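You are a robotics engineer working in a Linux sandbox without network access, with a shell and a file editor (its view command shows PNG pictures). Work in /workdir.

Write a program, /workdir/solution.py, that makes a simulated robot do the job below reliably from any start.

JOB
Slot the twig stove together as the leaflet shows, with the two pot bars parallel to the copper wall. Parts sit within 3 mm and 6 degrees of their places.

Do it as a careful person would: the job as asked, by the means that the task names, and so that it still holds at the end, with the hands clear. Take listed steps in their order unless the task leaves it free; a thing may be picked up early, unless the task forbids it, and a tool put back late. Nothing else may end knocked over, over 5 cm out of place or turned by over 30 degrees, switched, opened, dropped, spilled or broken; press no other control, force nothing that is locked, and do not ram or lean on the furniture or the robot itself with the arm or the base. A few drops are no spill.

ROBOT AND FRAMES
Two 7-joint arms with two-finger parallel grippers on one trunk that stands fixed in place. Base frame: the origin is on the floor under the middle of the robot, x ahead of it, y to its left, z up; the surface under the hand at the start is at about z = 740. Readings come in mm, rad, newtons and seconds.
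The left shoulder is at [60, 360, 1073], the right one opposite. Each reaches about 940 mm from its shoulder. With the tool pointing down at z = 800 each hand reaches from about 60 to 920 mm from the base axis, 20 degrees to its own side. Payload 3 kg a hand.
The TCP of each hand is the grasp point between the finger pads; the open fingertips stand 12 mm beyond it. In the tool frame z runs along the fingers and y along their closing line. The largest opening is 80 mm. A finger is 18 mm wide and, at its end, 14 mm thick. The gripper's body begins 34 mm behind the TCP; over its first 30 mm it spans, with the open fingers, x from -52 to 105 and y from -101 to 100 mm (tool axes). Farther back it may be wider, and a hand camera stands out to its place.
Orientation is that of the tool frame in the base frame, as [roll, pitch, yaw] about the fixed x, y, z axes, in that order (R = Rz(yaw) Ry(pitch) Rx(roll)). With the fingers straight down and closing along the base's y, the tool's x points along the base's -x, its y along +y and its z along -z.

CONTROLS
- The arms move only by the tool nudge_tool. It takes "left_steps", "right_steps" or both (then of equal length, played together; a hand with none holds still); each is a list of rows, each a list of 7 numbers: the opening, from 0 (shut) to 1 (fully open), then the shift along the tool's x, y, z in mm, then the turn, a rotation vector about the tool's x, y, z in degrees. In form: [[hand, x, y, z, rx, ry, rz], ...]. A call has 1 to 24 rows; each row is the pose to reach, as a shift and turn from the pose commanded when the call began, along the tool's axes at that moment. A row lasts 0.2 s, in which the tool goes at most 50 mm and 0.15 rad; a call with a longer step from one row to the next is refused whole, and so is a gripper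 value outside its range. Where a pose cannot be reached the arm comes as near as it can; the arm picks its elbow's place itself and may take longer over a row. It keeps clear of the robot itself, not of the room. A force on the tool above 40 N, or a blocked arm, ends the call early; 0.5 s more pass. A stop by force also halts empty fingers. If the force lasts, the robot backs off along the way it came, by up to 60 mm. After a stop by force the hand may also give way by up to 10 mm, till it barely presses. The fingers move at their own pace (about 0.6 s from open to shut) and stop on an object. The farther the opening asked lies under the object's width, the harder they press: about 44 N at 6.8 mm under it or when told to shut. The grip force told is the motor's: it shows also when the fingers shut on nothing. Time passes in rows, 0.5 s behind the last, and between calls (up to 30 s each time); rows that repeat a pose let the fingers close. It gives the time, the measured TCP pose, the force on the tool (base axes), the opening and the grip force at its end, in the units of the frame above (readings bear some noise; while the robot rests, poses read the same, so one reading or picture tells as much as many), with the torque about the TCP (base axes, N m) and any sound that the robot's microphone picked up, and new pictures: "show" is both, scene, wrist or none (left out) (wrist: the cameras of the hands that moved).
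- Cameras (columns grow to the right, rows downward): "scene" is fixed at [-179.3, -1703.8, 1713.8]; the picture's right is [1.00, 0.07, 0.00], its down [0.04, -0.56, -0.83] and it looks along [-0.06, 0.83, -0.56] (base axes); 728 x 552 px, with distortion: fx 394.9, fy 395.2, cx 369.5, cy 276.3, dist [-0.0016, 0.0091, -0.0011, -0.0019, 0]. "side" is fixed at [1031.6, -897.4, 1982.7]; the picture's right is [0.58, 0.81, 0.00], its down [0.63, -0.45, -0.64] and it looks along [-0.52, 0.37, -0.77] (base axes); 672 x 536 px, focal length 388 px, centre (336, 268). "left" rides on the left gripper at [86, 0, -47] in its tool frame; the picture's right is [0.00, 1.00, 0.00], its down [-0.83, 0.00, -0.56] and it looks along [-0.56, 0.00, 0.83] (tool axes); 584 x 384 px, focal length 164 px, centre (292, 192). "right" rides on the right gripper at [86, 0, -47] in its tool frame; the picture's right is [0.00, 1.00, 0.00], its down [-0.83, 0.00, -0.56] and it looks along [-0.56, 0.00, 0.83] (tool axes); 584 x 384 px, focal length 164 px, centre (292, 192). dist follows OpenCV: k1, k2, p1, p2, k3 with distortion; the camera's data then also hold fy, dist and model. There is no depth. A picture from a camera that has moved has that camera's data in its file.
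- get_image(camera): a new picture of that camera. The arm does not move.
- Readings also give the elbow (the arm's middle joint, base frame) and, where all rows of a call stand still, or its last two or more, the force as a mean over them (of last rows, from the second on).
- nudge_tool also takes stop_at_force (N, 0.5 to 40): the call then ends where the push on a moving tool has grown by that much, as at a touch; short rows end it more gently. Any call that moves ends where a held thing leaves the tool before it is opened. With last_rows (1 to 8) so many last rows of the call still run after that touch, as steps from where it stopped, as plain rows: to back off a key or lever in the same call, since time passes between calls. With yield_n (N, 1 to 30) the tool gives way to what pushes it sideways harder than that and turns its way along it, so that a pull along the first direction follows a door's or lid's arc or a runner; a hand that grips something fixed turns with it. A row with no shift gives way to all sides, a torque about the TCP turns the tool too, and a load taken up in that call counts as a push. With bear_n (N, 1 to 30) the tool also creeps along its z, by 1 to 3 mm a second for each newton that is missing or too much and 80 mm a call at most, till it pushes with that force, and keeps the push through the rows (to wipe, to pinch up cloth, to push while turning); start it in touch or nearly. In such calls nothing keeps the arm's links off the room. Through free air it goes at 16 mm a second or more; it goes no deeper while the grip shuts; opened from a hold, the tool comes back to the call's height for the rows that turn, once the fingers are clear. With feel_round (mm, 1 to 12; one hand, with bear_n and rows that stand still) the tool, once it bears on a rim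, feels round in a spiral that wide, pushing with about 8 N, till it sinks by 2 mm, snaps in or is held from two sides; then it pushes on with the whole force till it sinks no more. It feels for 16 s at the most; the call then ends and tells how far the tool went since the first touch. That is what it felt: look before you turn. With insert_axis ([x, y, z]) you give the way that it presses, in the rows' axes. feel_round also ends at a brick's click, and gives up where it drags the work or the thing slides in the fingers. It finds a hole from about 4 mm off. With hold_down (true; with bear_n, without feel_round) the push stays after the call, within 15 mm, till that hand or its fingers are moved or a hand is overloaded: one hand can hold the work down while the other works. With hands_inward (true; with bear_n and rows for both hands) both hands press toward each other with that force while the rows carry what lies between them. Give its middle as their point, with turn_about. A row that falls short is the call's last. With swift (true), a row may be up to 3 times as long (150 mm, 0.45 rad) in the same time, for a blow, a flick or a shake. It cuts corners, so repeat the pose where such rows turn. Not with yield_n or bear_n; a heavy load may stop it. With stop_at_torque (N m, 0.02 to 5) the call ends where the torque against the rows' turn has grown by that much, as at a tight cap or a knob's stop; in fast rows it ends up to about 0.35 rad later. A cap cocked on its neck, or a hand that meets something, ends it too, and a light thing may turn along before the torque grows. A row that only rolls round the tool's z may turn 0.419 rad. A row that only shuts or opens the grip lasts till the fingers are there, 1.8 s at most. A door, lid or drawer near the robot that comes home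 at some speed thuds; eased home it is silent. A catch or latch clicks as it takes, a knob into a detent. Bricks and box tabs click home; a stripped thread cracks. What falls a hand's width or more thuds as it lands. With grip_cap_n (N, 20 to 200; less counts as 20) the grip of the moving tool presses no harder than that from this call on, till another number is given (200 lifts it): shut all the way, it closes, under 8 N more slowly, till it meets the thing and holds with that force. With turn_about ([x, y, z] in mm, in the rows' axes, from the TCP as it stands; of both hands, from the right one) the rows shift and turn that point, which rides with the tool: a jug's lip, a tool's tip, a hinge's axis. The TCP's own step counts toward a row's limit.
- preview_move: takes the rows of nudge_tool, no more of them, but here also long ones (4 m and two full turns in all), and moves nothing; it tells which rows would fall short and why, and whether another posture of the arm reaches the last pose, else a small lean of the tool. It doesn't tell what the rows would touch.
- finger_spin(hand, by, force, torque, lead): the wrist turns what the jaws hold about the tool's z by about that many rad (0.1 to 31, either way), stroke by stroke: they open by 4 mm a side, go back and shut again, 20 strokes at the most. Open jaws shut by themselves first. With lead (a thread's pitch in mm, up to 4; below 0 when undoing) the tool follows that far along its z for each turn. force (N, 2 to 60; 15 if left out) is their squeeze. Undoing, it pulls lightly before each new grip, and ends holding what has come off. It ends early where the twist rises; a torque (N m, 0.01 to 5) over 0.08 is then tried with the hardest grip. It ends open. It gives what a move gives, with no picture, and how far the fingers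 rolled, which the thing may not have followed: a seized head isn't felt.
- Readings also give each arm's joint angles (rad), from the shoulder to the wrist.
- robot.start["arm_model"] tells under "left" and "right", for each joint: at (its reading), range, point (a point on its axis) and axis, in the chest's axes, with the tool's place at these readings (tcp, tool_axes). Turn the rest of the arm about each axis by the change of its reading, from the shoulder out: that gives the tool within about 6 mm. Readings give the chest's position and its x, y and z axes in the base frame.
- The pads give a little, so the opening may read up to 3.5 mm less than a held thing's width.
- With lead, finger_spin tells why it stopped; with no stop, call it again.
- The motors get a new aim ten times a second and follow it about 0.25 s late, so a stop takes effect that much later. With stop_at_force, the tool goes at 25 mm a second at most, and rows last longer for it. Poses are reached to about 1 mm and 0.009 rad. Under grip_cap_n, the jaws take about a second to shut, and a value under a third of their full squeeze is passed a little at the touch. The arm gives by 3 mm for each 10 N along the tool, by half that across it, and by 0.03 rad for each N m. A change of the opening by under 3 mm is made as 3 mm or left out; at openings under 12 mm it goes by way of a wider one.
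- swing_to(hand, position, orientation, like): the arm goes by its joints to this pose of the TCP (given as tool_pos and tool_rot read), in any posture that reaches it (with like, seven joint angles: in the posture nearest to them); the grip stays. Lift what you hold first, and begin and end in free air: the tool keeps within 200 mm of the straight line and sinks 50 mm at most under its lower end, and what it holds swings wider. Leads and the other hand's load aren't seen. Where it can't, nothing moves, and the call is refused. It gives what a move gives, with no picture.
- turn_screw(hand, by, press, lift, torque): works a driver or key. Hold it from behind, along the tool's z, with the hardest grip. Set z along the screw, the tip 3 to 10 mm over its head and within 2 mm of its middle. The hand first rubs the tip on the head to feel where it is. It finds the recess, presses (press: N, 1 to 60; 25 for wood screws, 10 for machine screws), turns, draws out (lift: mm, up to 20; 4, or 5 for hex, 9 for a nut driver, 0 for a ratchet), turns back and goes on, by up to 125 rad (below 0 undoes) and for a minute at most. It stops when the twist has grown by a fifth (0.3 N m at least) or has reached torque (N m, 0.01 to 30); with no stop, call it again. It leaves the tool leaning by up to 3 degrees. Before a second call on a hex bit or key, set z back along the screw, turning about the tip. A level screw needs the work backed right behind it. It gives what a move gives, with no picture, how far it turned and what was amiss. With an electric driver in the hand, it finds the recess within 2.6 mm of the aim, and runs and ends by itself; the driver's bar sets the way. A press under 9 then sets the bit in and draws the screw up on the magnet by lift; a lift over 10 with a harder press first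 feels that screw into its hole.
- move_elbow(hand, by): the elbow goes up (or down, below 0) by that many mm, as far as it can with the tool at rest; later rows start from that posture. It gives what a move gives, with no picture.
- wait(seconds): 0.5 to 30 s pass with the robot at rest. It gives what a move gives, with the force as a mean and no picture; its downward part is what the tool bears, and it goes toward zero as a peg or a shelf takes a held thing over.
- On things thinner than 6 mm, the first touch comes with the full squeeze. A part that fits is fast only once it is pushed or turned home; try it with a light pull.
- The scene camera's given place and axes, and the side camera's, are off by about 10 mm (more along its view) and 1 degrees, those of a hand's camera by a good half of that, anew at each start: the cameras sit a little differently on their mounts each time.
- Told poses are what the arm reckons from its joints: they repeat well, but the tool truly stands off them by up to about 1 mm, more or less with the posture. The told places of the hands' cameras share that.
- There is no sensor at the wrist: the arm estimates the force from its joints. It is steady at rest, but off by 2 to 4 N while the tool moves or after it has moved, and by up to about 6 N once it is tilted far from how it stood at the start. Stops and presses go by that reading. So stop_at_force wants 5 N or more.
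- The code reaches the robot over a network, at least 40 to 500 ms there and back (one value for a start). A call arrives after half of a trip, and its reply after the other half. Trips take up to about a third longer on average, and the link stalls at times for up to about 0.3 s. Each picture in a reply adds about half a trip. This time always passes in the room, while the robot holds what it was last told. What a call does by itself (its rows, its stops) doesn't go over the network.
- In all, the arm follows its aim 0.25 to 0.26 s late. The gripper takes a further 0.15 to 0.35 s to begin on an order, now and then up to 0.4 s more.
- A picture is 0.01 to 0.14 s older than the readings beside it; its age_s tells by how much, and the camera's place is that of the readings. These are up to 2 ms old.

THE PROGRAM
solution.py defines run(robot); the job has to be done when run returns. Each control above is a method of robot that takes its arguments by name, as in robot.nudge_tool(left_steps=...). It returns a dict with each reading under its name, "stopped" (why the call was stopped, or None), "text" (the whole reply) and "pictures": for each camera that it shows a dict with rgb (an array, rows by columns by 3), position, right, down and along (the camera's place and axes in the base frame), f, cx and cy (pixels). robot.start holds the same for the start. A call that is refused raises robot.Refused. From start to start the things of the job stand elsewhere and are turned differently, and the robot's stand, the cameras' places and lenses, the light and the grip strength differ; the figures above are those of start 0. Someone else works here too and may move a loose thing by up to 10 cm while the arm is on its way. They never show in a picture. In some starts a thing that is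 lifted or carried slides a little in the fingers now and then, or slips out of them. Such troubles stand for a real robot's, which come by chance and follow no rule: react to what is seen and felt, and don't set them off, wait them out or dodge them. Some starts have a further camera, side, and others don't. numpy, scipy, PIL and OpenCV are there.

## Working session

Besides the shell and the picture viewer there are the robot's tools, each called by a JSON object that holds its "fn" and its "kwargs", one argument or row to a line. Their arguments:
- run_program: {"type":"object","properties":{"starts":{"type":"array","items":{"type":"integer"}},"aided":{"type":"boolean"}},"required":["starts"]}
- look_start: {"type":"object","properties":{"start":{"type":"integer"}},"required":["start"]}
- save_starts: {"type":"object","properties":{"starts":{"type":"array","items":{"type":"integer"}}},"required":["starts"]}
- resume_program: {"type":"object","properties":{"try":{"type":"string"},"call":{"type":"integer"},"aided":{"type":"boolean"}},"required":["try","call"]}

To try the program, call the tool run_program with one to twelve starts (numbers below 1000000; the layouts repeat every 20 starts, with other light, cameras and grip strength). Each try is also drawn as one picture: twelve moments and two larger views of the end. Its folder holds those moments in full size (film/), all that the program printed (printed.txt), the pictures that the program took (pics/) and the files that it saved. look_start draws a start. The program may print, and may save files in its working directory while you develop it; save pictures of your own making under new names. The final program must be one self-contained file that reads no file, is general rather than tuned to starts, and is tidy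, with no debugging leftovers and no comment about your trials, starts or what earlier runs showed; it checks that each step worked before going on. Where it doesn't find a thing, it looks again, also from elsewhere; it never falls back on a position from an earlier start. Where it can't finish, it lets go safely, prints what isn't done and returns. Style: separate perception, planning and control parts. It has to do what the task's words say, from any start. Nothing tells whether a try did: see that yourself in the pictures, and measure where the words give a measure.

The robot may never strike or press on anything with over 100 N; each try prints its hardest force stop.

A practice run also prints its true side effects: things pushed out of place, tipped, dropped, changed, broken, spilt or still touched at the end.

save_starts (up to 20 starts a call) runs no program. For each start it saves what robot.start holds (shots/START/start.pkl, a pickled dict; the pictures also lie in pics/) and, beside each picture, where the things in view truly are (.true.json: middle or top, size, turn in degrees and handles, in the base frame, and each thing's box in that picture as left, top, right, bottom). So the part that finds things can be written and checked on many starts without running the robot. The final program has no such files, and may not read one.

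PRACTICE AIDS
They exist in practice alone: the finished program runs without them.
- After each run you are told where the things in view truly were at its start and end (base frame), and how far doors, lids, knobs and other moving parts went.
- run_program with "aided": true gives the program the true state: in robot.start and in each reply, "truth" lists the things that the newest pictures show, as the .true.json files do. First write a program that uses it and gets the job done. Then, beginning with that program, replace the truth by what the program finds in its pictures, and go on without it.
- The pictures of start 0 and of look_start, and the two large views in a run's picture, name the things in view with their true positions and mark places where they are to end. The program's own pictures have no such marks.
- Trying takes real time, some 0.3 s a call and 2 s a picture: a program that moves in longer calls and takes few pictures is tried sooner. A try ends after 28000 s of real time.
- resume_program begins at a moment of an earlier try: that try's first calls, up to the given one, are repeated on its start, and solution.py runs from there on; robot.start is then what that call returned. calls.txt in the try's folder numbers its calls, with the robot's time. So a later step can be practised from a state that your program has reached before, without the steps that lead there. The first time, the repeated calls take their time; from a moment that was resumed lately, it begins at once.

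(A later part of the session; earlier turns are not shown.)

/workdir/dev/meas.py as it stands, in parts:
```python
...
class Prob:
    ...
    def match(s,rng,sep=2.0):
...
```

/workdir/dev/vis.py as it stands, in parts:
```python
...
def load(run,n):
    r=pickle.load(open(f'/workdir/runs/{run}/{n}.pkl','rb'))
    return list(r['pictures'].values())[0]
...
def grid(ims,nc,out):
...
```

```bash
cd /workdir && cat dev/meas.py | head -150; cat dev/vis.py dev/base.py
```

```text
import pickle,glob,numpy as np,cv2,os,sys,time
from scipy.spatial.transform import Rotation as Rot
from scipy.ndimage import map_coordinates
import scipy.sparse as sp
np.set_printoptions(precision=3,suppress=True,linewidth=170)
def pose(p=(0,0,0),rv=(0,0,0)):
    T=np.eye(4); T[:3,:3]=Rot.from_rotvec(rv,degrees=True).as_matrix(); T[:3,3]=p; return T
def ap(T,P): return P@T[:3,:3].T+T[:3,3]
class Sh:
    def __init__(s): s.P=[];s.D=[];s.B=[]
    def seg(s,a,b,n):
        a=np.array(a,float);b=np.array(b,float); t=(np.arange(n)+.75)/(n+.5)
        s.P.append(a+t[:,None]*(b-a)); s.D.append(np.tile((b-a)/np.linalg.norm(b-a),(n,1)))
    def rect(s,c,hx,hy,z,nx,ny=None):
        ny=nx if ny is None else ny
        for k in(-1,1):
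            if nx: s.seg((c[0]-hx,c[1]+k*hy,z),(c[0]+hx,c[1]+k*hy,z),nx)
            if ny: s.seg((c[0]+k*hx,c[1]-hy,z),(c[0]+k*hx,c[1]+hy,z),ny)
    def vert(s,c,hx,hy,z0,z1,n):
        for i in(-1,1):
            for j in(-1,1): s.seg((c[0]+i*hx,c[1]+j*hy,z0),(c[0]+i*hx,c[1]+j*hy,z1),n)
    def circ(s,c,r,n,ax=2):
        a=np.arange(n)*2*np.pi/n; u,v=np.eye(3)[[i for i in range(3) if i!=ax]]
        s.P.append(np.array(c)+r*(np.outer(np.cos(a),u)+np.outer(np.sin(a),v))); s.D.append(-np.outer(np.sin(a),u)+np.outer(np.cos(a),v))
    def box(s,c,hx,hy,z0,z1,yaw=0): s.B.append((pose((c[0],c[1],(z0+z1)/2),(0,0,yaw)),np.array([hx,hy,(z1-z0)/2])))
    def tube(s,c,ox,oy,ix,iy,z0,z1):
        for k in(-1,1):
            s.box((c[0]+k*(ox+ix)/2,c[1]),(ox-ix)/2,oy,z0,z1); s.box((c[0],c[1]+k*(oy+iy)/2),ox,(oy-iy)/2,z0,z1)
    def ring(s,ro,ri,z0,z1,n=24):
        for k in range(n):
            a=2*np.pi*k/n; r=(ro+ri)/2
            s.box((r*np.cos(a),r*np.sin(a)),(ro-ri)/2-.2,r*np.pi/n+.3,z0,z1,np.degrees(a))
Q=dict(bx=150,by=380,
 pa=72,pz=12,pp=53.5,so=10.6,si=9.6,sz=32,ro=39,ri=37,rz=17,
 ph=8,pt=101,pg=1.3,pm=3,pin=1.7,ptop=112,
 fa=64,ft=3,fp=53.5,fr=4.5,co=43,ci=40,cz=19,nx=22,nw=2.8,nz=9,
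 wh=49.5,wt=1,wz=81,vh=15,vz=66,vr=3,cw=25,cz0=18,cz1=63,
 bl=58,bt=2,bz=24, ko=36,ki=34,kz=34,
 hpo=14,hpz=14,hwx=7,hwy=55,hwz=14,hbx=63,hby=7,hbz=10)
def pan(q):
    s=Sh(); s.rect((0,0),q['pa'],q['pa'],q['pz'],24); s.box((0,0),q['pa'],q['pa'],q['pz']-4,q['pz'])
    for i in(-1,1):
        for j in(-1,1):
            c=(i*q['pp'],j*q['pp'])
            s.rect(c,q['so'],q['so'],q['sz'],5); s.rect(c,q['si'],q['si'],q['sz'],5); s.rect(c,q['so'],q['so'],q['pz'],5); s.vert(c,q['so'],q['so'],q['pz'],q['sz'],4)
            s.tube(c,q['so'],q['so'],q['si'],q['si'],q['pz'],q['sz'])
    for r in('ro','ri'):
        for z in('pz','rz'): s.circ((0,0,q[z]),q[r],40)
    s.ring(q['ro'],q['ri'],q['pz'],q['rz']); return s
def post(q):
    s=Sh(); h=q['ph']; s.vert((0,0),h,h,6,q['pt'],18); s.box((0,0),h,h,0,q['pt']); s.box((0,0),3.3,3.3,q['pt'],q['ptop']-3)
    for k in range(4):
        T=pose(rv=(0,0,90*k))
        for j in(-1,1):
            s.seg(*ap(T,np.array([(h,j*q['pg'],6),(h,j*q['pg'],92)])),8)
            s.seg(*ap(T,np.array([(h,j*q['pm'],q['pt']),(h,j*h,q['pt'])])),2)
            s.seg(*ap(T,np.array([(h,j*q['pm'],q['pt']),(4,j*q['pm'],q['pt'])])),1)
    s.circ((0,0,q['ptop']),q['pin'],8); return s
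def frame(q):
    s=Sh(); s.rect((0,0),q['fa'],q['fa'],q['ft'],20); s.rect((0,0),q['fa'],q['fa'],0,20); s.tube((0,0),q['fa'],q['fa'],q['ci'],q['ci'],0,q['ft'])
    s.rect((0,0),q['ci'],q['ci'],0,14); s.rect((0,0),q['co'],q['co'],q['ft'],10)
    s.tube((0,0),q['co'],q['co'],q['ci'],q['ci'],0,q['nz']); m=(q['co']+q['ci'])/2; t=(q['co']-q['ci'])/2
    for i in(-1,1):
        s.box((0,i*m),q['co'],t,0,q['cz']); s.box((i*m,0),t,q['nx']-q['nw'],0,q['cz'])
        for r in('co','ci'):
            s.seg((-q[r],i*q[r],q['cz']),(q[r],i*q[r],q['cz']),14); s.seg((i*q[r],-q['nx']+5,q['cz']),(i*q[r],q['nx']-5,q['cz']),7)
        for j in(-1,1):
            s.circ((i*q['fp'],j*q['fp'],q['ft']),q['fr'],12)
            a=q['nx']+q['nw']; s.box((i*m,j*(a+q['co'])/2),t,(q['co']-a)/2,0,q['cz'])
            for r in('co','ci'):
                s.seg((i*q[r],j*q['nx']-1.5,q['nz']),(i*q[r],j*q['nx']+1.5,q['nz']),2)
                for k in(-1,1): s.seg((i*q[r],j*q['nx']+k*q['nw'],q['nz']),(i*q[r],j*q['nx']+k*q['nw'],q['cz']-3),3)
    return s
def plate(hx,hy,z,nx,nz):
    s=Sh(); s.box((0,0),hx,hy,0,z); s.rect((0,0),hx-4,hy,z,nx,0); s.vert((0,0),hx,hy,4,z-4,nz); return s
def wall(q):
    s=plate(q['wh'],q['wt'],q['wz'],16,14)
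    for k in range(-2,3):
        for j in(-1,1): s.circ((k*q['vh'],j*q['wt'],q['vz']),q['vr'],8,1)
    return s
def copper(q):
    s=plate(q['wh'],q['wt'],q['wz'],16,14)
    for j in(-1,1):
        for z in('cz0','cz1'): s.seg((-18,j*q['wt'],q[z]),(18,j*q['wt'],q[z]),7)
        for k in(-1,1): s.seg((k*q['cw'],j*q['wt'],27),(k*q['cw'],j*q['wt'],54),6)
    return s
def bar(q): return plate(q['bl'],q['bt'],q['bz'],20,4)
def basket(q):
    s=Sh(); s.circ((0,0,q['kz']),q['ko'],48); s.circ((0,0,q['kz']),q['ki'],48); s.circ((0,0,0),q['ko'],48); s.ring(q['ko'],q['ki'],0,q['kz'])
    for a in(0,30,60): s.box((0,0),25,25,0,2,a)
    return s
def board(q):
    s=Sh(); s.rect((0,0),q['bx'],q['by'],0,20,50)
    H=[((-95,-135-60*k),q['hpo'],q['hpo'],q['hpz'],4,4) for k in range(4)]+[((-90+65*k,280),q['hwx'],q['hwy'],q['hwz'],2,12) for k in range(4)]+[((50,-285-55*k),q['hbx'],q['hby'],q['hbz'],12,2) for k in range(2)]
    for c,hx,hy,z,nx,ny in H:
        s.box(c,hx,hy,0,z); s.rect(c,hx,hy,0,nx,ny); s.rect(c,hx,hy,z,nx,ny); s.vert(c,hx,hy,0,z,2)
    return s
def hidden(c,P,boxes):
    hid=np.zeros(len(P),bool)
    for T,h in boxes:
        o=(c-T[:3,3])@T[:3,:3]; d=(P-c)@T[:3,:3]; d=np.where(abs(d)<1e-9,1e-9,d); hh=h-.15
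        a=(-hh-o)/d; b=(hh-o)/d
        t0=np.minimum(a,b).max(1); t1=np.maximum(a,b).min(1)
        hid|=(t0<t1)&(t0<1)&(t1>0)
    return hid
def proj(C,K,P):
    X=(P-C[:3,3])@C[:3,:3]; u=X[:,:2]/np.maximum(X[:,2:],1); u=u*(1+K[3]*1e-3*(u**2).sum(1,keepdims=True))
    return u*K[0]+K[1:3],X[:,2]
def search(img,uv,nr,rng):
    ts=np.arange(-rng-1,rng+1.01,.25); tg=nr[:,::-1]*[1,-1]; prof=0
    for o in(-1,0,1):
        G=(uv+o*tg)[:,None]+ts[None,:,None]*nr[:,None]
        prof=prof+cv2.remap(img,G[...,0].astype('f4'),G[...,1].astype('f4'),cv2.INTER_CUBIC)/3
    g=np.linalg.norm(prof[:,4:]-prof[:,:-4],axis=2)/1.73; ts=ts[2:-2]
    pk=(g[:,1:-1]>=g[:,:-2])&(g[:,1:-1]>g[:,2:])
    sc=np.where(pk,g[:,1:-1]*np.exp(-.5*(ts[1:-1]/rng*1.5)**2),0); k=sc.argmax(1)+1; i=np.arange(len(k))
    a,b,c=g[i,k-1],g[i,k],g[i,k+1]
    return ts[k]+.125*(a-c)/np.minimum(a-2*b+c,-1e-6),np.where(sc.max(1)>0,b,0)
class Prob:
    def __init__(s,views,objs,q):
        s.views=views; s.objs=objs; s.q=dict(q); s.K=np.array([163.9,291.5,191.5,0.])
    def world(s,q=None):
        q=q or s.q; P=[];D=[];B=[];I=[]; cache={}
        for k,o in enumerate(s.objs):
            if o['f'] not in cache: cache[o['f']]=o['f'](q)
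            sh=cache[o['f']]; T=o['T']; p=np.vstack(sh.P)
            P.append(ap(T,p)); D.append(np.vstack(sh.D)@T[:3,:3].T); B+=[(T@b,h) for b,h in sh.B]; I+=[k]*len(p)
        return np.vstack(P),np.vstack(D),B,np.array(I)
    def match(s,rng,sep=2.0):
        from scipy.spatial import cKDTree
        P,D,B,I=s.world()
        for v in s.views:
            C=v['C']; uv,z=proj(C,s.K,P)
            ok=(z>30)&(z<330)&(uv[:,0]>8)&(uv[:,0]<576)&(uv[:,1]>8)&(uv[:,1]<v.get('vmax',247))
            i=np.where(ok)[0]; i=i[~hidden(C[:3,3],P[i],B)]
            uv=uv[i]; t=proj(C,s.K,P[i]+.1*D[i])[0]-uv; L=np.linalg.norm(t,axis=1); t/=L[:,None]; n=t[:,::-1]*[1,-1]
            amb=np.zeros(len(i),bool)
            pr=cKDTree(uv).query_pairs(7,output_type='ndarray'); a,b=pr.T; dn=abs(((uv[a]-uv[b])*(n[a]+n[b]*np.sign((n[a]*n[b]).sum(1))[:,None])/2).sum(1))
            bad=(abs((n[a]*n[b]).sum(1))>.95)&(dn>.25)&(dn<sep); amb[a[bad]]=True; amb[b[bad]]=True
            d,g=search(v['img'],uv,n,rng); k=(g>4)&(L*10*z[i]/164>.35)
            if rng<3: k&=~amb
            v['all']=uv; v['m']=(i[k],(uv+d[:,None]*n)[k],n[k],1/np.sqrt(.15**2+(2/g[k])**2))
    def step(s,free=(),freeK=(),c=2.,cprior=(10,2)):
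        P,D,B,I=s.world(); dP={}
        for k in free:
            q=dict(s.q); q[k]+=.01; dP[k]=(s.world(q)[0]-P)/.01
        nv=len(s.views); no=len(s.objs); N=6*nv+6*no+len(free)+len(freeK); H=np.zeros((N,N)); g=np.zeros(N); rs=[]
        for a,v in enumerate(s.views):
            i,m,n,w=v['m']; C=v['C']; p=P[i]; uv=proj(C,s.K,p)[0]; r=((uv-m)*n).sum(1)
            G=np.stack([((proj(C,s.K,p+.01*e)[0]-uv)*n).sum(1)/.01 for e in np.eye(3)],1)
import cv2,pickle,numpy as np,sys
def load(run,n):
    r=pickle.load(open(f'/workdir/runs/{run}/{n}.pkl','rb'))
    return list(r['pictures'].values())[0]
def crop(run,n,box=None,s=2,g=0.7):
    im=load(run,n)['rgb'][:,:,::-1]
    if box: im=im[box[1]:box[3],box[0]:box[2]]
    im=(255*(im/255.)**g).astype(np.uint8)
    im=cv2.resize(im,None,fx=s,fy=s,interpolation=cv2.INTER_CUBIC)
    cv2.putText(im,n,(3,12),0,0.45,(0,255,255),1)
    return im
def grid(ims,nc,out):
    h=max(i.shape[0] for i in ims); w=max(i.shape[1] for i in ims)
    nr=(len(ims)+nc-1)//nc
    G=np.zeros((h*nr,w*nc,3),np.uint8)
    for k,i in enumerate(ims):
        if i.ndim==2: i=np.dstack([i]*3)
        G[k//nc*h:k//nc*h+i.shape[0],k%nc*w:k%nc*w+i.shape[1]]=i
    cv2.imwrite(out,G)
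import numpy as np, pickle, os, sys
from scipy.spatial.transform import Rotation as Rot
DOWN=np.diag([-1.,1.,-1.])
def Rz(a): return Rot.from_euler('z',a,degrees=True).as_matrix()
def Ry(a): return Rot.from_euler('y',a,degrees=True).as_matrix()
def Rx(a): return Rot.from_euler('x',a,degrees=True).as_matrix()
CAM=np.array([86.,0,-47.])
class Arm:
    def __init__(s,robot,side):
        s.r=robot; s.side=side; s.last=robot.start; s.sync(); s.open=s.last[side+'_width']/80
        s.open=min(1,s.open)
    def meas(s):
        return np.array(s.last[s.side+'_tool_pos'],float),Rot.from_euler('xyz',s.last[s.side+'_tool_rot']).as_matrix()
    def sync(s): s.p,s.R=s.meas()
    def move(s,p,R=None,op=None,step=40,hold=1,**kw):
        p=np.array(p,float); R=s.R if R is None else R
        if op is not None: s.open=op
        d=s.R.T@(p-s.p); rv=Rot.from_matrix(s.R.T@R).as_rotvec()
        n=max(1,int(np.ceil(max(np.linalg.norm(d)/step,np.linalg.norm(rv)/0.14))))
        if n+hold>24:
            s.move(s.p+(p-s.p)/2,s.R@Rot.from_rotvec(rv/2).as_matrix(),step=step,hold=0,**kw)
            return s.move(p,R,step=step,hold=hold,**kw)
        rows=[[s.open,*(d*k/n),*np.degrees(rv*k/n)] for k in list(range(1,n+1))+[n]*hold]
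        rows=[[float(v) for v in r] for r in rows]
        s.last=s.r.nudge_tool(**{s.side+'_steps':rows},**kw)
        if s.last['stopped']:
            print('STOP',s.last['stopped']); s.sync()
        else: s.p,s.R=p,R
        return s.last
    def cam_to(s,c,R): return s.move(np.array(c)-R@CAM,R)
    def pic(s,name,cam=None):
        r=s.r.get_image(camera=cam or s.side)
        pickle.dump(r,open(name+'.pkl','wb'))
        return r
```

View /workdir/start0/pics/000_side.png

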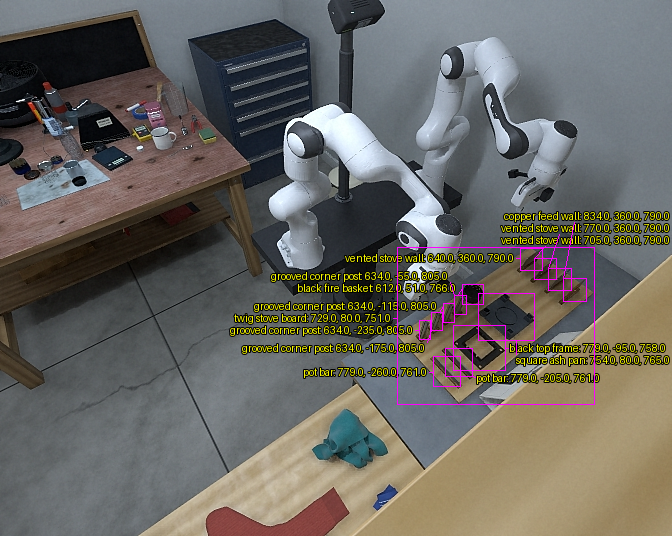

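```bash
cd /workdir && python -c "
import cv2,numpy as np
a=[cv2.imread('runs/006_start2/film/'+n) for n in ('00_0s.png','09_281s.png','10_350s.png','11_391s.png')]
print([x.shape for x in a])
cv2.imwrite('tmp/a.png',np.vstack([np.hstack(a[:2]),np.hstack(a[2:])]))
"; sed -n 78,125p runs/006_start2/printed.txt | cut -c1-300; python - <<'E'
import pickle,glob,numpy as np
for f in sorted(glob.glob('/workdir/runs/006_start2/0*.pkl')):
    r=pickle.load(open(f,'rb'))
    print(f[-14:],r['time_s'],np.round(r['left_joint angles'],2),np.round(r['left_elbow']),np.round(r['left_tool_pos']))
r=pickle.load(open('/workdir/shots/0/start.pkl','rb'))
import pprint; pprint.pprint(r['arm_model'],width=200)
E
```

```text
[(400, 640, 3), (400, 640, 3), (400, 640, 3), (400, 640, 3)]
   seat w 2.0 27.1 F [-0.2, 0.3, 1.8] (array([ 0. , -0.4, -1.3]), [754.0, -17.0, 822.0], 0.0, 0)
   end (array([0. , 0. , 0.5]), 0.0, 0)
copper wall left 45 lean [ 0. -0.  0.] t 321.0
   grip w 1.8 27.0 F [0.1, -1.1, 1.2] (array([ 0.7,  0.2, -1.1]), [834.0, 210.0, 790.0], -90.0, 0)
   lift w 1.8 26.9 F [0.1, -1.6, -1.7] (array([ 0.9, -0.5, -0.6]), [834.0, 211.0, 937.0], -90.0, 0)
   hover w 1.8 26.9 F [-0.2, -1.2, 0.9] (array([ 0.7,  0. , -1.1]), [701.0, -70.0, 907.0], -90.0, 0)
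   obs 290 -15 [0.5 0.2] [-1.096, -0.183, 1.614, 2.611, -0.281, 0.035, 0.679]
   hove2 w 1.8 27.6 F [0.4, -2.1, -0.9] (array([ 0.6, -0.1, -1. ]), [701.0, -70.0, 907.0], -90.0, 0)
   STOP 350.4 stopped in row 10 (left hand): the force []
   dz -0.6
   seat w 1.8 26.8 F [-0.6, -0.3, 1.4] (array([ 0.5,  0.4, -1.1]), [701.0, -70.0, 822.0], -90.0, 0)
   end (array([0. , 0. , 0.5]), -90.0, 0)
   STOP 358.9 stopped in row 14 (left hand): the arm was blocked (forearm on something outside); the commanded pose is now the measured one [('the left forearm leant on something, up to 102 N', ''), ('hardest press of base, trunk or arm so far', '36 N'), ('stops so far', 1)]
top frame right 16 lean [ 0. -0.  0.] t 344.4
   EXTRA {'hardest press of base, trunk or arm so far': '36 N', 'stops so far': 1}
   MOVED {'name': 'black top frame', 'centre': [720.0, -249.0, 758.0], 'size': [128.0, 128.0, 19.0], 'yaw': -92.0, 'tilt': 0, 'foot_top_z': [749.0, 768.0]} [ 779. -245.  749.]
   EXTRA {'hardest press of base, trunk or arm so far': '36 N', 'stops so far': 1}
   EXTRA {'hardest press of base, trunk or arm so far': '36 N', 'stops so far': 1}
   EXTRA {'hardest press of base, trunk or arm so far': '36 N', 'stops so far': 1}
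   grip w 2.3 27.3 F [0.0, 0.4, 0.9] (array([-1.1,  0.2,  0.7]), [721.0, -249.0, 758.0], -92.0, 0)
   EXTRA {'hardest press of base, trunk or arm so far': '36 N', 'stops so far': 1}
   lift w 2.3 26.9 F [-0.4, 0.0, -4.2] (array([-1.1,  0.3,  0.2]), [721.0, -249.0, 904.0], -92.0, 0)
   EXTRA {'hardest press of base, trunk or arm so far': '36 N', 'stops so far': 1}
   hover w 2.3 27.1 F [-1.6, -0.4, -3.7] (array([-0.6,  0.2, -0.1]), [755.0, -70.0, 887.0], -90.0, 0)
   EXTRA {'hardest press of base, trunk or arm so far': '36 N', 'stops so far': 1}
   obs 260 -45 [0.3 0.1] [0.759, 0.585, -0.52, 1.705, 1.011, 0.874, -1.653]
   hove2 w 2.3 27.2 F [-1.0, 0.1, -4.1] (array([-0.5,  0.1,  0. ]), [755.0, -70.0, 887.0], -90.0, 0)
   STOP 383.1 stopped in row 12 (left hand): the arm was blocked; the commanded pose is now the measured one [('the left forearm leant on something, up to 36 N', ''), ('hardest press of base, trunk or arm so far', '36 N'), ('stops so far', 2)]
   EXTRA {'the left forearm leant on something, up to 12 N': '', 'hardest press of base, trunk or arm so far': '36 N', 'stops so far': 2}
   EXTRA {'the left forearm leant on something, up to 11 N': '', 'hardest press of base, trunk or arm so far': '36 N', 'stops so far': 2}
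   dz 0.2
   seat w 2.3 26.9 F [-2.2, -0.2, 1.8] (array([-0.4,  0.5,  0.9]), [754.0, -69.0, 872.0], -90.0, 0)
   EXTRA {'the left forearm leant on something, up to 12 N': '', 'hardest press of base, trunk or arm so far': '36 N', 'stops so far': 2}
   EXTRA {'the left forearm leant on something, up to 12 N': '', 'hardest press of base, trunk or arm so far': '36 N', 'stops so far': 2}
   end (array([ 0. ,  0. , -0.5]), -90.0, 0)
NO PLAN pot bar 64
NO PLAN pot bar 76
/001_start.pkl 0.0 [ 0.26 -0.16  0.09  2.3   0.02  1.    0.33] [  88.  345. 1398.] [ 518.  194. 1054.]
t2/002_cal.pkl 9.6 [ 0.56  0.53 -0.    1.86  0.03  0.14 -0.02] [ 256.  238. 1303.] [693. -30. 959.]
t2/003_cal.pkl 13.5 [ 0.7   0.94 -0.23  1.07  0.2   1.14  0.88] [ 304.  180. 1193.] [716. -50. 902.]
t2/004_cal.pkl 18.6 [ 0.46  0.95  0.15  1.06 -0.14  1.15 -1.26] [ 327.  214. 1192.] [721. -45. 902.]
t2/005_cal.pkl 27.2 [-0.02 -0.58 -0.2   2.76 -0.13  0.96 -0.11] [ -44.  374. 1382.] [ 401.  432. 1021.]
t2/006_cal.pkl 31.4 [-0.02 -0.58 -0.2   2.76 -0.13  0.96 -0.11] [ -44.  374. 1382.] [ 401.  432. 1021.]
t2/007_cal.pkl 36.5 [-0.02 -0.58 -0.2   2.76 -0.13  0.96 -0.11] [ -44.  374. 1382.] [ 401.  432. 1021.]
t2/008_pre.pkl 50.0 [-0.02 -0.58 -0.2   2.76 -0.13  0.96 -0.11] [ -44.  374. 1382.] [ 401.  432. 1021.]
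/009_hover.pkl 64.7 [ 0.37  0.52 -0.04  1.73  0.72  0.73 -1.51] [ 275.  281. 1306.] [717.  88. 950.]
/010_after.pkl 77.1 [ 0.02 -0.57 -0.24  2.76 -0.15  0.95 -0.1 ] [ -43.  381. 1382.] [ 401.  434. 1018.]
t2/011_pre.pkl 80.9 [ 0.02 -0.57 -0.24  2.76 -0.15  0.95 -0.1 ] [ -43.  381. 1382.] [ 401.  434. 1018.]
/012_hover.pkl 95.8 [ 0.32  0.69  0.01  1.46  0.63  0.82 -1.43] [ 311.  276. 1264.] [767.  63. 951.]
/013_after.pkl 108.6 [ 0.04 -0.59 -0.25  2.76 -0.17  0.96 -0.07] [ -48.  385. 1380.] [ 400.  432. 1020.]
t2/014_pre.pkl 112.6 [ 0.04 -0.59 -0.25  2.76 -0.17  0.96 -0.07] [ -48.  385. 1380.] [ 400.  432. 1020.]
/015_hover.pkl 128.3 [ 0.31  0.54 -0.12  1.7   0.76  0.77 -1.56] [ 284.  299. 1303.] [748. 165. 951.]
/016_after.pkl 140.8 [ 0.06 -0.59 -0.28  2.76 -0.18  0.96 -0.07] [ -48.  389. 1380.] [ 399.  433. 1019.]
t2/017_pre.pkl 145.6 [ 0.06 -0.59 -0.28  2.76 -0.18  0.96 -0.07] [ -48.  389. 1380.] [ 399.  433. 1019.]
/018_hover.pkl 160.7 [ 0.48  0.44 -0.12  1.85  0.79  0.74 -1.62] [ 250.  271. 1323.] [673.  66. 951.]
/019_after.pkl 173.5 [ 0.09 -0.6  -0.3   2.76 -0.2   0.96 -0.05] [ -50.  394. 1379.] [ 399.  432. 1021.]
t2/020_pre.pkl 177.6 [ 0.09 -0.6  -0.3   2.76 -0.2   0.96 -0.05] [ -50.  394. 1379.] [ 400.  432. 1021.]
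/021_hover.pkl 194.1 [ 0.72  0.18 -0.19  2.33  0.89  0.21 -1.1 ] [ 173.  283. 1370.] [585.  98. 952.]
/022_after.pkl 206.1 [ 0.1  -0.6  -0.32  2.76 -0.22  0.96 -0.04] [ -50.  397. 1378.] [ 399.  432. 1020.]
t2/023_pre.pkl 211.6 [ 0.1  -0.6  -0.32  2.76 -0.22  0.96 -0.04] [ -50.  397. 1378.] [ 399.  432. 1020.]
/024_hover.pkl 226.3 [ 0.6   0.39 -0.03  2.03 -0.57  0.26  0.84] [ 223.  251. 1334.] [622. -21. 951.]
/025_after.pkl 240.8 [ 0.08 -0.6  -0.29  2.76 -0.19  0.96 -0.05] [ -50.  392. 1379.] [ 400.  431. 1021.]
t2/026_pre.pkl 252.6 [ 0.33  0.64 -0.29  1.76  1.08  1.03 -2.18] [ 306.  300. 1279.] [704. 210. 871.]
/027_hover.pkl 269.8 [ 1.26  1.19 -0.96  1.23  0.61  0.54  0.51] [ 220.   85. 1147.] [ 754. -124.  939.]
/028_after.pkl 284.4 [ 1.26  1.17 -0.97  1.23  0.61  0.54  0.51] [ 220.   86. 1152.] [ 755. -124.  950.]
t2/029_pre.pkl 291.9 [ 0.52  0.82 -0.46  1.45  0.62  0.98 -1.73] [ 323.  251. 1234.] [770. 210. 872.]
/030_hover.pkl 306.8 [ 0.97  0.99 -0.76  1.16  0.61  1.06  0.26] [ 275.  147. 1196.] [755. -16. 940.]
/031_after.pkl 321.0 [ 0.96  0.97 -0.74  1.15  0.58  1.07  0.28] [ 274.  149. 1201.] [754. -17. 950.]
t2/032_pre.pkl 326.5 [ 0.44  1.11 -0.48  0.92  0.46  1.2  -1.54] [ 362.  261. 1147.] [834. 210. 871.]
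/033_hover.pkl 340.7 [ 0.85  0.94 -0.46  1.04  0.39  1.24 -1.13] [ 284.  159. 1199.] [701. -71. 938.]
/034_after.pkl 354.4 [ 0.85  0.92 -0.45  1.04  0.38  1.26 -1.13] [ 283.  161. 1204.] [700. -70. 950.]
t2/035_pre.pkl 364.2 [ 0.95 -0.3  -0.75  2.52 -0.27  0.86 -0.09] [  85.  422. 1393.] [492. 274. 998.]
/036_hover.pkl 379.1 [ 0.76  0.58 -0.52  1.7   1.01  0.87 -1.65] [ 258.  228. 1297.] [717.  88. 951.]
/037_after.pkl 390.5 [ 0.79 -0.32 -0.75  2.56 -0.08  0.77 -0.3 ] [  70.  430. 1392.] [499. 321. 996.]
{'left': {'at': [0.09948, -0.08325, 0.11659, 2.08898, 0.01082, 1.13499, 0.21136],
          'axis': [[0.0, 0.0, -1.0], [0.0992, 0.9951, 0.0], [0.0827, -0.0082, -0.9965], [0.2139, 0.9768, 0.0097], [-0.8865, 0.1899, 0.4219], [0.2094, 0.9778, -0.0002], [-0.0002, 0.0002, 1.0]],
          'point': [[60.0, 360.0, 0.0], [60.0, 360.0, 0.0], [33.9, 362.6, 314.9], [114.2, 345.0, 321.7], [488.4, 263.9, 234.5], [488.4, 263.9, 234.5], [574.5, 245.4, 127.5]],
          'range': [[-2.86234, 2.86234], [-1.72788, 1.72788], [-2.86234, 2.86234], [0.10472, 3.03687], [-2.86234, 2.86234], [-0.57596, 3.12414], [-3.64774, 2.07694]],
          'slides': [False, False, False, False, False, False, False],
          'tcp': [574.5, 245.4, 27.5],
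          'tool_axes': [[-1.0, -0.0004, -0.0002], [-0.0004, 1.0, -0.0002], [0.0002, -0.0002, -1.0]]},
 'right': {'at': [0.14085, 0.10297, 0.08046, 2.10783, -0.01047, 0.93061, 0.22654],
           'axis': [[0.0, 0.0, 1.0], [-0.1404, 0.9901, 0.0], [0.1018, 0.0144, 0.9947], [-0.2191, 0.9757, 0.0083], [0.7817, 0.1806, -0.597], [-0.2252, 0.9743, -0.0001], [0.0005, 0.0, -1.0]],
           'point': [[60.0, -360.0, 0.0], [60.0, -360.0, 0.0], [92.2, -355.4, 314.3], [172.2, -337.4, 305.9], [520.6, -257.8, 142.8], [520.6, -257.8, 142.8], [606.3, -237.9, 35.9]],
           'range': [[-2.86234, 2.86234], [-1.72788, 1.72788], [-2.86234, 2.86234], [0.10472, 3.03687], [-2.86234, 2.86234], [-0.57596, 3.12414], [-3.64774, 2.07694]],
           'slides': [False, False, False, False, False, False, False],
           'tcp': [606.4, -237.9, -64.1],
           'tool_axes': [[-1.0, -0.0006, -0.0005], [-0.0006, 1.0, 0.0], [0.0005, 0.0, -1.0]]}}
```

View /workdir/tmp/a.png

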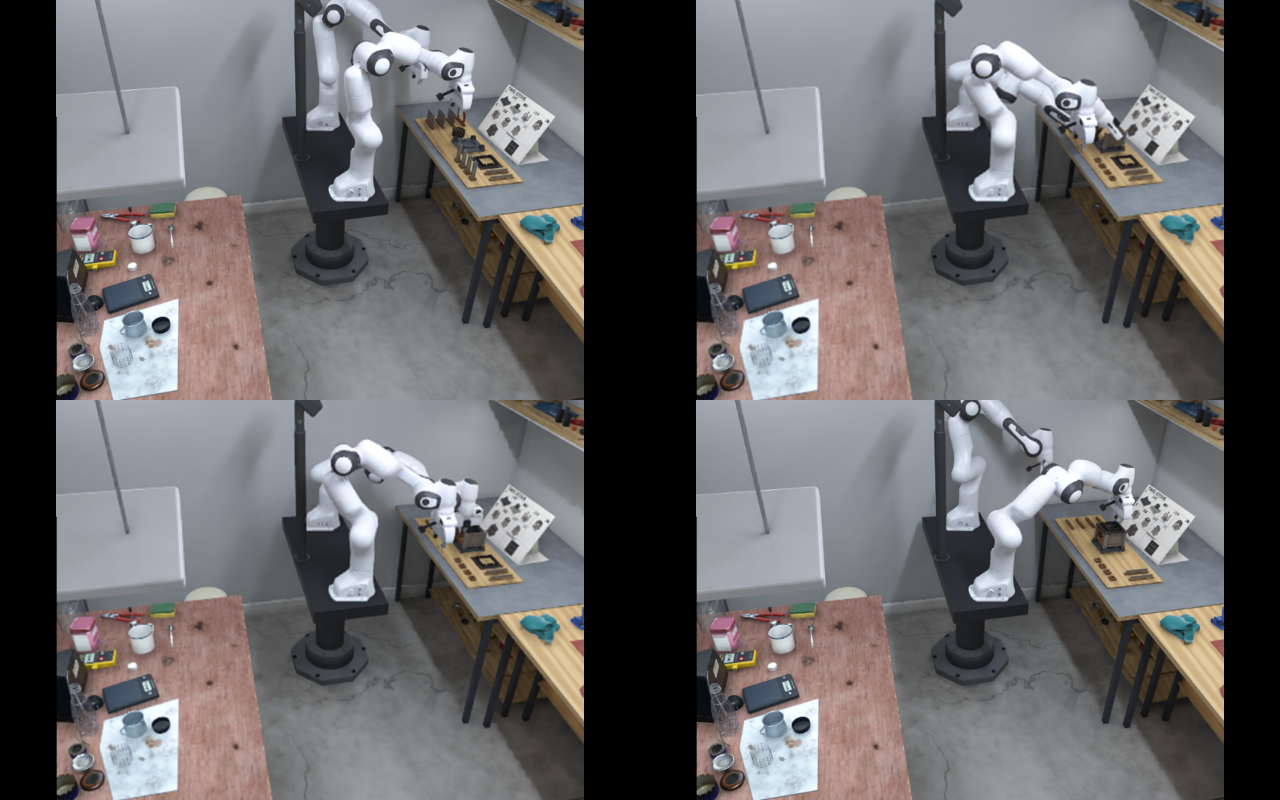

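```bash
cd /workdir && python - <<'E'
import pickle,numpy as np,cv2,json,glob,sys
sys.path.insert(0,'dev'); from vis import grid
ims=[]
for k in range(20):
    r=pickle.load(open(f'shots/{k}/start.pkl','rb'))
    t=[json.load(open(f)) for f in glob.glob(f'shots/{k}/pics/*scene.true.json')][0]
    t=t if isinstance(t,list) else t.get('things',t)
    b=[x for x in t if 'board' in x['name']]
    im=cv2.resize(r['pictures']['scene']['rgb'][:,:,::-1],(380,285),interpolation=cv2.INTER_AREA)
    cv2.putText(im,f"{k} {b and b[0]['centre'][:2]}",(3,14),0,.5,(0,255,255),1); ims.append(im)
    print(k,b and b[0]['centre'],np.round(r['left_tool_pos']),np.round(r['right_tool_pos']),np.round(r['left_elbow']),np.round(r['right_elbow']),list(r['pictures']))
grid(ims,5,'tmp/a.png')
E
```

```text
0 [729.0, 80.0, 751.0] [ 574.  246. 1100.] [ 607. -238. 1009.] [ 114.  345. 1395.] [ 172. -337. 1379.] ['scene', 'right', 'left', 'side']
1 [779.0, 80.0, 751.0] [ 565.  379. 1006.] [ 650. -245. 1020.] [ 128.  363. 1392.] [ 204. -337. 1365.] ['scene', 'right', 'left', 'side']
2 [] [ 518.  194. 1054.] [ 538. -276. 1096.] [  88.  345. 1398.] [  76. -352. 1399.] ['scene', 'right', 'left', 'side']
3 [729.0, 30.0, 751.0] [ 612.  196. 1070.] [ 500. -224. 1032.] [ 165.  331. 1381.] [  71. -348. 1399.] ['scene', 'right', 'left', 'side']
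4 [579.0, -70.0, 751.0] [ 575.  186. 1092.] [ 520. -320. 1021.] [ 130.  336. 1391.] [  79. -353. 1399.] ['scene', 'right', 'left', 'side']
5 [629.0, 80.0, 751.0] [ 424.  296. 1007.] [ 551. -186. 1093.] [  -9.  359. 1392.] [ 108. -340. 1395.] ['scene', 'right', 'left', 'side']
6 [629.0, 30.0, 751.0] [ 626.  246. 1015.] [ 602. -155. 1083.] [ 186.  339. 1373.] [ 163. -323. 1381.] ['scene', 'right', 'left', 'side']
7 [679.0, -20.0, 751.0] [ 594.  158. 1053.] [ 464. -256. 1068.] [ 163.  323. 1381.] [  13. -355. 1396.] ['scene', 'right', 'left', 'side']
8 [629.0, 80.0, 751.0] [ 426.  298. 1015.] [ 596. -140. 1005.] [ -11.  359. 1392.] [ 184. -313. 1372.] ['scene', 'right', 'left', 'side']
9 [679.0, -70.0, 751.0] [ 591.  116. 1061.] [ 500. -242. 1083.] [ 169.  313. 1377.] [  47. -349. 1399.] ['scene', 'right', 'left', 'side']
10 [679.0, 30.0, 751.0] [ 589.  243. 1072.] [ 551. -246.  995.] [ 135.  343. 1390.] [ 130. -343. 1392.] ['scene', 'right', 'left', 'side']
11 [] [ 556.  304. 1094.] [ 654. -248. 1100.] [  90.  354. 1398.] [ 188. -339. 1373.] ['scene', 'right', 'left', 'side']
12 [729.0, 80.0, 751.0] [ 567.  307. 1026.] [ 540. -133. 1082.] [ 123.  353. 1393.] [ 117. -331. 1393.] ['scene', 'right', 'left', 'side']
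13 [629.0, -20.0, 751.0] [ 533.  265. 1077.] [ 503. -175. 1006.] [  77.  350. 1399.] [ 100. -339. 1397.] ['scene', 'right', 'left', 'side']
14 [629.0, 130.0, 751.0] [ 454.  315. 1042.] [ 615. -162. 1071.] [   3.  359. 1395.] [ 175. -322. 1376.] ['scene', 'right', 'left', 'side']
15 [579.0, 130.0, 751.0] [ 548.  424. 1093.] [480. -67. 995.] [  84.  364. 1399.] [ 126. -314. 1390.] ['scene', 'right', 'left', 'side']
16 [729.0, 30.0, 751.0] [ 513.  210. 1076.] [ 660. -184.  995.] [  70.  348. 1399.] [ 228. -318. 1350.] ['scene', 'right', 'left', 'side']
17 [] [ 538.  350. 1076.] [ 487. -188. 1014.] [  75.  359. 1399.] [  78. -347. 1399.] ['scene', 'right', 'left', 'side']
18 [729.0, -70.0, 751.0] [ 554.  105. 1081.] [ 522. -261. 1097.] [ 138.  320. 1388.] [  62. -352. 1399.] ['scene', 'right', 'left', 'side']
19 [629.0, -70.0, 751.0] [ 524.  162. 1063.] [ 436. -309. 1094.] [ 100.  340. 1397.] [ -33. -357. 1386.] ['scene', 'right', 'left', 'side']
```

View /workdir/tmp/a.png

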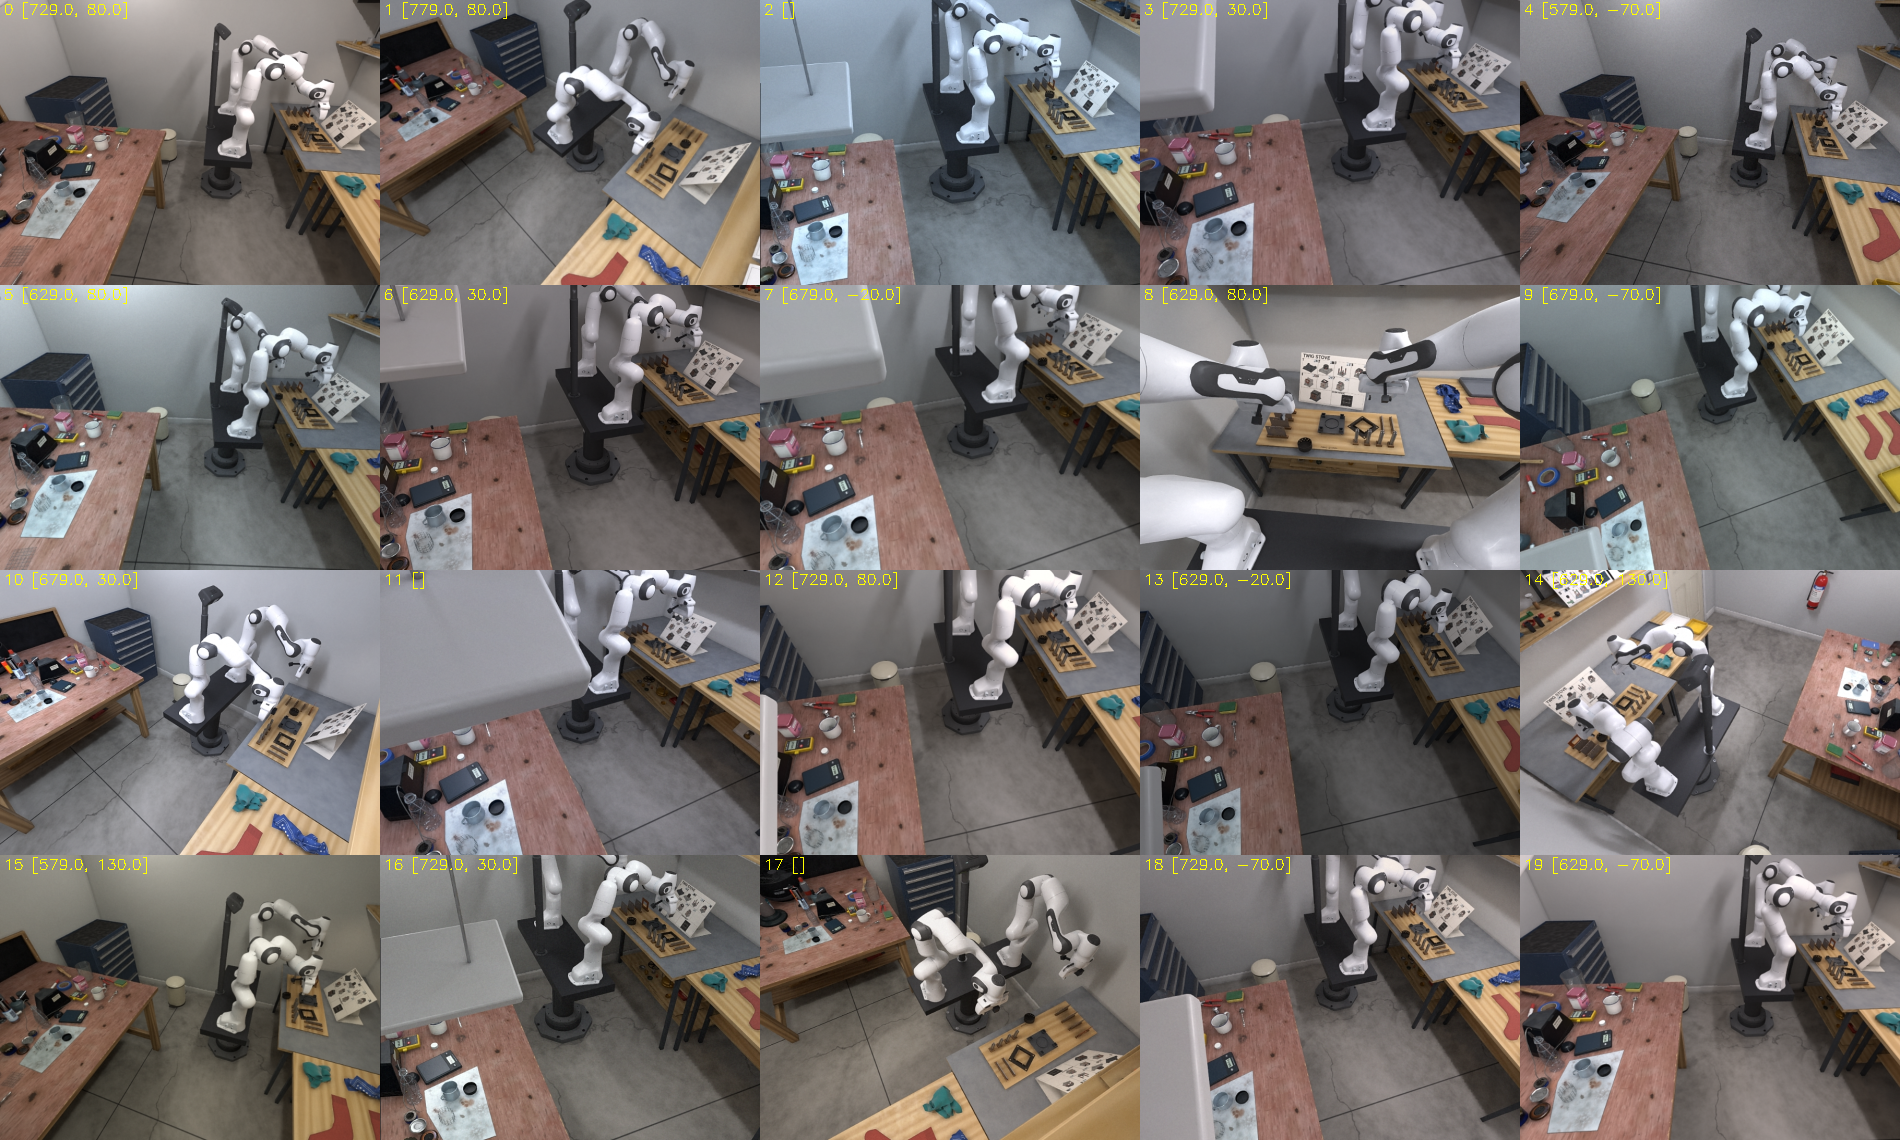

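```bash
cd /workdir && python - <<'E'
import re,glob,numpy as np,pickle
for f in sorted(glob.glob('runs/006*/printed.txt')):
    print(f); cur=None
    out=[]
    for l in open(f):
        if not l.startswith(' '):
            if cur: out.append(cur)
            cur={'n':l[:22].strip()}
        m=re.match(r'\s+(grip|lift|hover|seat) w ([\d.]+) ([\d.]+) F (\[.*?\]) \(array\((\[.*?\])\)',l)
        if m: cur[m[1]]=(float(m[2]),float(m[3]),eval(m[4]),np.array(eval(m[5])))
        m=re.match(r'\s+dz (.*)',l)
        if m: cur['dz']=float(m[1])
    for c in out:
        if 'seat' in c and 'grip' in c and 'hover' in c: print('  ',c['n'][:18],c['grip'][1],'grip',c['grip'][3],'slide',np.round(c['hover'][3]-c['grip'][3],1),'dz',c['dz'],'F',c['seat'][2]) if np.abs(c['hover'][3]-c['grip'][3]).max()>1.4 or abs(c['dz'])>1.2 else None
for f in sorted(glob.glob('runs/006_start2/0*.pkl')):
    r=pickle.load(open(f,'rb')); t=[x for x in r['truth'] if 'frame' in x['name']]
    if t: print(f[-13:-4],r['time_s'],t[0]['centre'][:2],end='; ')
E
sed -n 150,200p dev/meas.py | cut -c1-220
```

```text
runs/006_start15/printed.txt
runs/006_start17/printed.txt
   corner post left 3 35.7 grip [ 0.5  0.2 -0.3] slide [-0.4  0.5  0.7] dz 16.0 F [0.5, 1.4, -1.1]
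runs/006_start19/printed.txt
runs/006_start2/printed.txt
runs/006_start5/printed.txt
runs/006_start8/printed.txt
   corner post left 1 34.9 grip [-0.4 -0.   0.5] slide [0.4 0.  0. ] dz 16.4 F [1.1, 1.3, -0.3]
001_start 0.0 [779.0, -245.0]; 2/002_cal 9.6 [779.0, -245.0]; 2/003_cal 13.5 [779.0, -245.0]; 2/004_cal 18.6 [779.0, -245.0]; 2/005_cal 27.2 [779.0, -245.0]; 2/006_cal 31.4 [779.0, -245.0]; 2/007_cal 36.5 [779.0, -245.0]; 2/008_pre 50.0 [779.0, -245.0]; 009_hover 64.7 [779.0, -245.0]; 010_after 77.1 [779.0, -245.0]; 2/011_pre 80.9 [779.0, -245.0]; 012_hover 95.8 [779.0, -245.0]; 013_after 108.6 [779.0, -245.0]; 2/014_pre 112.6 [779.0, -245.0]; 015_hover 128.3 [779.0, -245.0]; 016_after 140.8 [779.0, -245.0]; 2/017_pre 145.6 [779.0, -245.0]; 018_hover 160.7 [779.0, -245.0]; 019_after 173.5 [779.0, -245.0]; 2/020_pre 177.6 [779.0, -245.0]; 021_hover 194.1 [779.0, -245.0]; 022_after 206.1 [779.0, -245.0]; 2/023_pre 211.6 [779.0, -245.0]; 024_hover 226.3 [779.0, -245.0]; 025_after 240.8 [779.0, -245.0]; 2/026_pre 252.6 [779.0, -245.0]; 027_hover 269.8 [779.0, -245.0]; 028_after 284.4 [779.0, -245.0]; 2/029_pre 291.9 [779.0, -245.0]; 030_hover 306.8 [779.0, -245.0]; 031_after 321.0 [779.0, -245.0]; 2/032_pre 326.5 [779.0, -245.0]; 033_hover 340.7 [779.0, -245.0]; 034_after 354.4 [779.0, -245.0]; 2/035_pre 364.2 [720.0, -249.0]; 036_hover 379.1 [755.0, -70.0]; 037_after 390.5 [754.0, -70.0];             G=np.stack([((proj(C,s.K,p+.01*e)[0]-uv)*n).sum(1)/.01 for e in np.eye(3)],1)
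            J=np.zeros((len(i),N)); J[:,6*a:6*a+3]=-G; J[:,6*a+3:6*a+6]=-np.cross(p-C[:3,3],G)*np.pi/180
            for k,o in enumerate(s.objs):
                mk=I[i]==k; b=6*nv+6*k; J[mk,b:b+3]=G[mk]; J[mk,b+3:b+6]=np.cross(p[mk]-o['T'][:3,3],G[mk])*np.pi/180
            for j,k in enumerate(free): J[:,6*nv+6*no+j]=(G*dP[k][i]).sum(1)
            for j,k in enumerate(freeK):
                K=s.K.copy(); K[k]+=.01; J[:,N-len(freeK)+j]=((proj(C,K,p)[0]-uv)*n).sum(1)/.01
            W=w**2/(1+(r*w/c)**2); H+=J.T@(J*W[:,None]); g+=J.T@(W*r); rs.append(r); v['r']=r
        lam=np.r_[np.tile(np.repeat(1/np.array(cprior,float)**2,3),nv),np.concatenate([1/np.array(o['s'],float)**2 for o in s.objs]),np.full(len(free),1.),np.full(len(freeK),1.)]
        x=-np.linalg.solve(H+np.diag(lam),g)
        def upd(T,d):
            T=T.copy(); T[:3,:3]=Rot.from_rotvec(d[3:],degrees=True).as_matrix()@T[:3,:3]; T[:3,3]+=d[:3]; return T
        for a,v in enumerate(s.views): v['C']=upd(v['C'],x[6*a:6*a+6])
        for k,o in enumerate(s.objs): o['T']=upd(o['T'],x[6*nv+6*k:6*nv+6*k+6])
        for j,k in enumerate(free): s.q[k]+=x[6*nv+6*no+j]
        for j,k in enumerate(freeK): s.K[k]+=x[N-len(freeK)+j]
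        r=np.concatenate(rs); return len(r),np.median(abs(r))
    def draw(s,v,box=(0,0,584,384),sc=3):
        im=cv2.resize((255*(v['rgb'][box[1]:box[3],box[0]:box[2],::-1]/255)**.6).astype('u1'),None,fx=sc,fy=sc,interpolation=cv2.INTER_CUBIC)
        for u in v['all']:
            x,y=np.round((u-box[:2]+.5)*sc-.5).astype(int)
            cv2.circle(im,(int(x),int(y)),1,(0,255,0),-1)
        return im
def loadviews(pat):
    V=[]
    for f in sorted(glob.glob(pat)):
        r=pickle.load(open(f,'rb')); side,p=list(r['pictures'].items())[0]; st=r['state']
        C=np.eye(4); C[:3,:3]=Rot.from_matrix(np.c_[p['right'],p['down'],p['along']]).as_matrix(); C[:3,3]=p['position']
        T=np.eye(4); T[:3,:3]=Rot.from_euler('xyz',st[side+'_tool_rot']).as_matrix(); T[:3,3]=st[side+'_tool_pos']
        V.append(dict(name=os.path.basename(f)[:-4],side=side,C=C,C0=C.copy(),T=T,rgb=p['rgb'],img=cv2.GaussianBlur(p['rgb'].astype('f4'),(0,0),.6),w=st[side+'_width'],j=st[side+'_joint angles']))
    return V
if __name__=='__main__':
    V=loadviews('../runs/003_start6/*.pkl'); e=1e-4; FL=[1,1,e,e,e,1]; TL=[1,1,e,1,1,1]
    O=[dict(f=board,T=pose((629,30,749)),s=FL),dict(f=pan,T=pose((654,30,749)),s=[e]*6),dict(f=frame,T=pose((667,-139,749),(0,0,-81)),s=FL),dict(f=basket,T=pose((628,181,749)),s=[1,1,e,e,e,e])]
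    O+=[dict(f=post,T=pose((534,-105-60*k,749)),s=FL) for k in range(4)]
    O+=[dict(f=wall,T=pose((539+65*k,310,749),(0,2,0))@pose(rv=(0,0,-90)),s=TL) for k in range(3)]+[dict(f=copper,T=pose((734,310,749),(0,0,-90)),s=TL)]
    O+=[dict(f=bar,T=pose((679,-255-55*k,749)),s=FL) for k in range(2)]
    p=Prob(V,O,Q)
    for rng,c,fr in [(8,12,0),(6,8,0),(4,6,0),(3,4,1),(2.5,3,1),(2,2,1),(1.5,2,2),(1.5,1.5,2)]:
        p.match(rng)
        for _ in range(3): o=p.step(list(Q) if fr else (),(0,1,2,3) if fr>1 else (),c)
        print(rng,o,flush=True)
    print({k:round(float(v),2) for k,v in p.q.items()},p.K)
    for o in O: print(o['f'].__name__,o['T'][:3,3],Rot.from_matrix(o['T'][:3,:3]).as_euler('xyz',degrees=True))
    p.match(1.5)
    pickle.dump((p.q,p.K,[(o['f'].__name__,o['T']) for o in O],[{k:v[k] for k in('name','side','C','C0','T','w','j')} for v in V]),open('fit003.pkl','wb'))
    from vis import grid
    N={v['name']:v for v in V}
    grid([p.draw(N[n],(150,30,440,260),3) for n in['r_pan1','r_fr3','r_post6','l_w1']],2,'../tmp/a.png')
```

```bash
cd /workdir && python - <<'E'
import pickle,numpy as np,cv2,json,glob,sys
sys.path.insert(0,'dev'); from vis import grid
ims=[]
for k in (0,1,4,8,15,19):
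    r=pickle.load(open(f'shots/{k}/start.pkl','rb'))
    for s in('left','right'): ims.append(cv2.resize(r['pictures'][s]['rgb'][:,:,::-1],None,fx=.8,fy=.8,interpolation=cv2.INTER_AREA))
grid(ims,4,'tmp/a.png')
print({k:(v if k!='rgb' else v.shape) for k,v in r['pictures']['left'].items()})
E
```

```text
{'position': array([ 437.1,  162.1, 1110.3]), 'right': array([-9.e-04,  1.e+00, -5.e-04]), 'down': array([0.8264, 0.0011, 0.5632]), 'along': array([ 0.5632,  0.    , -0.8264]), 'f': 163.9, 'cx': 292.0, 'cy': 192.0, 'age_s': 0.038, 'rgb': (384, 584, 3)}
```

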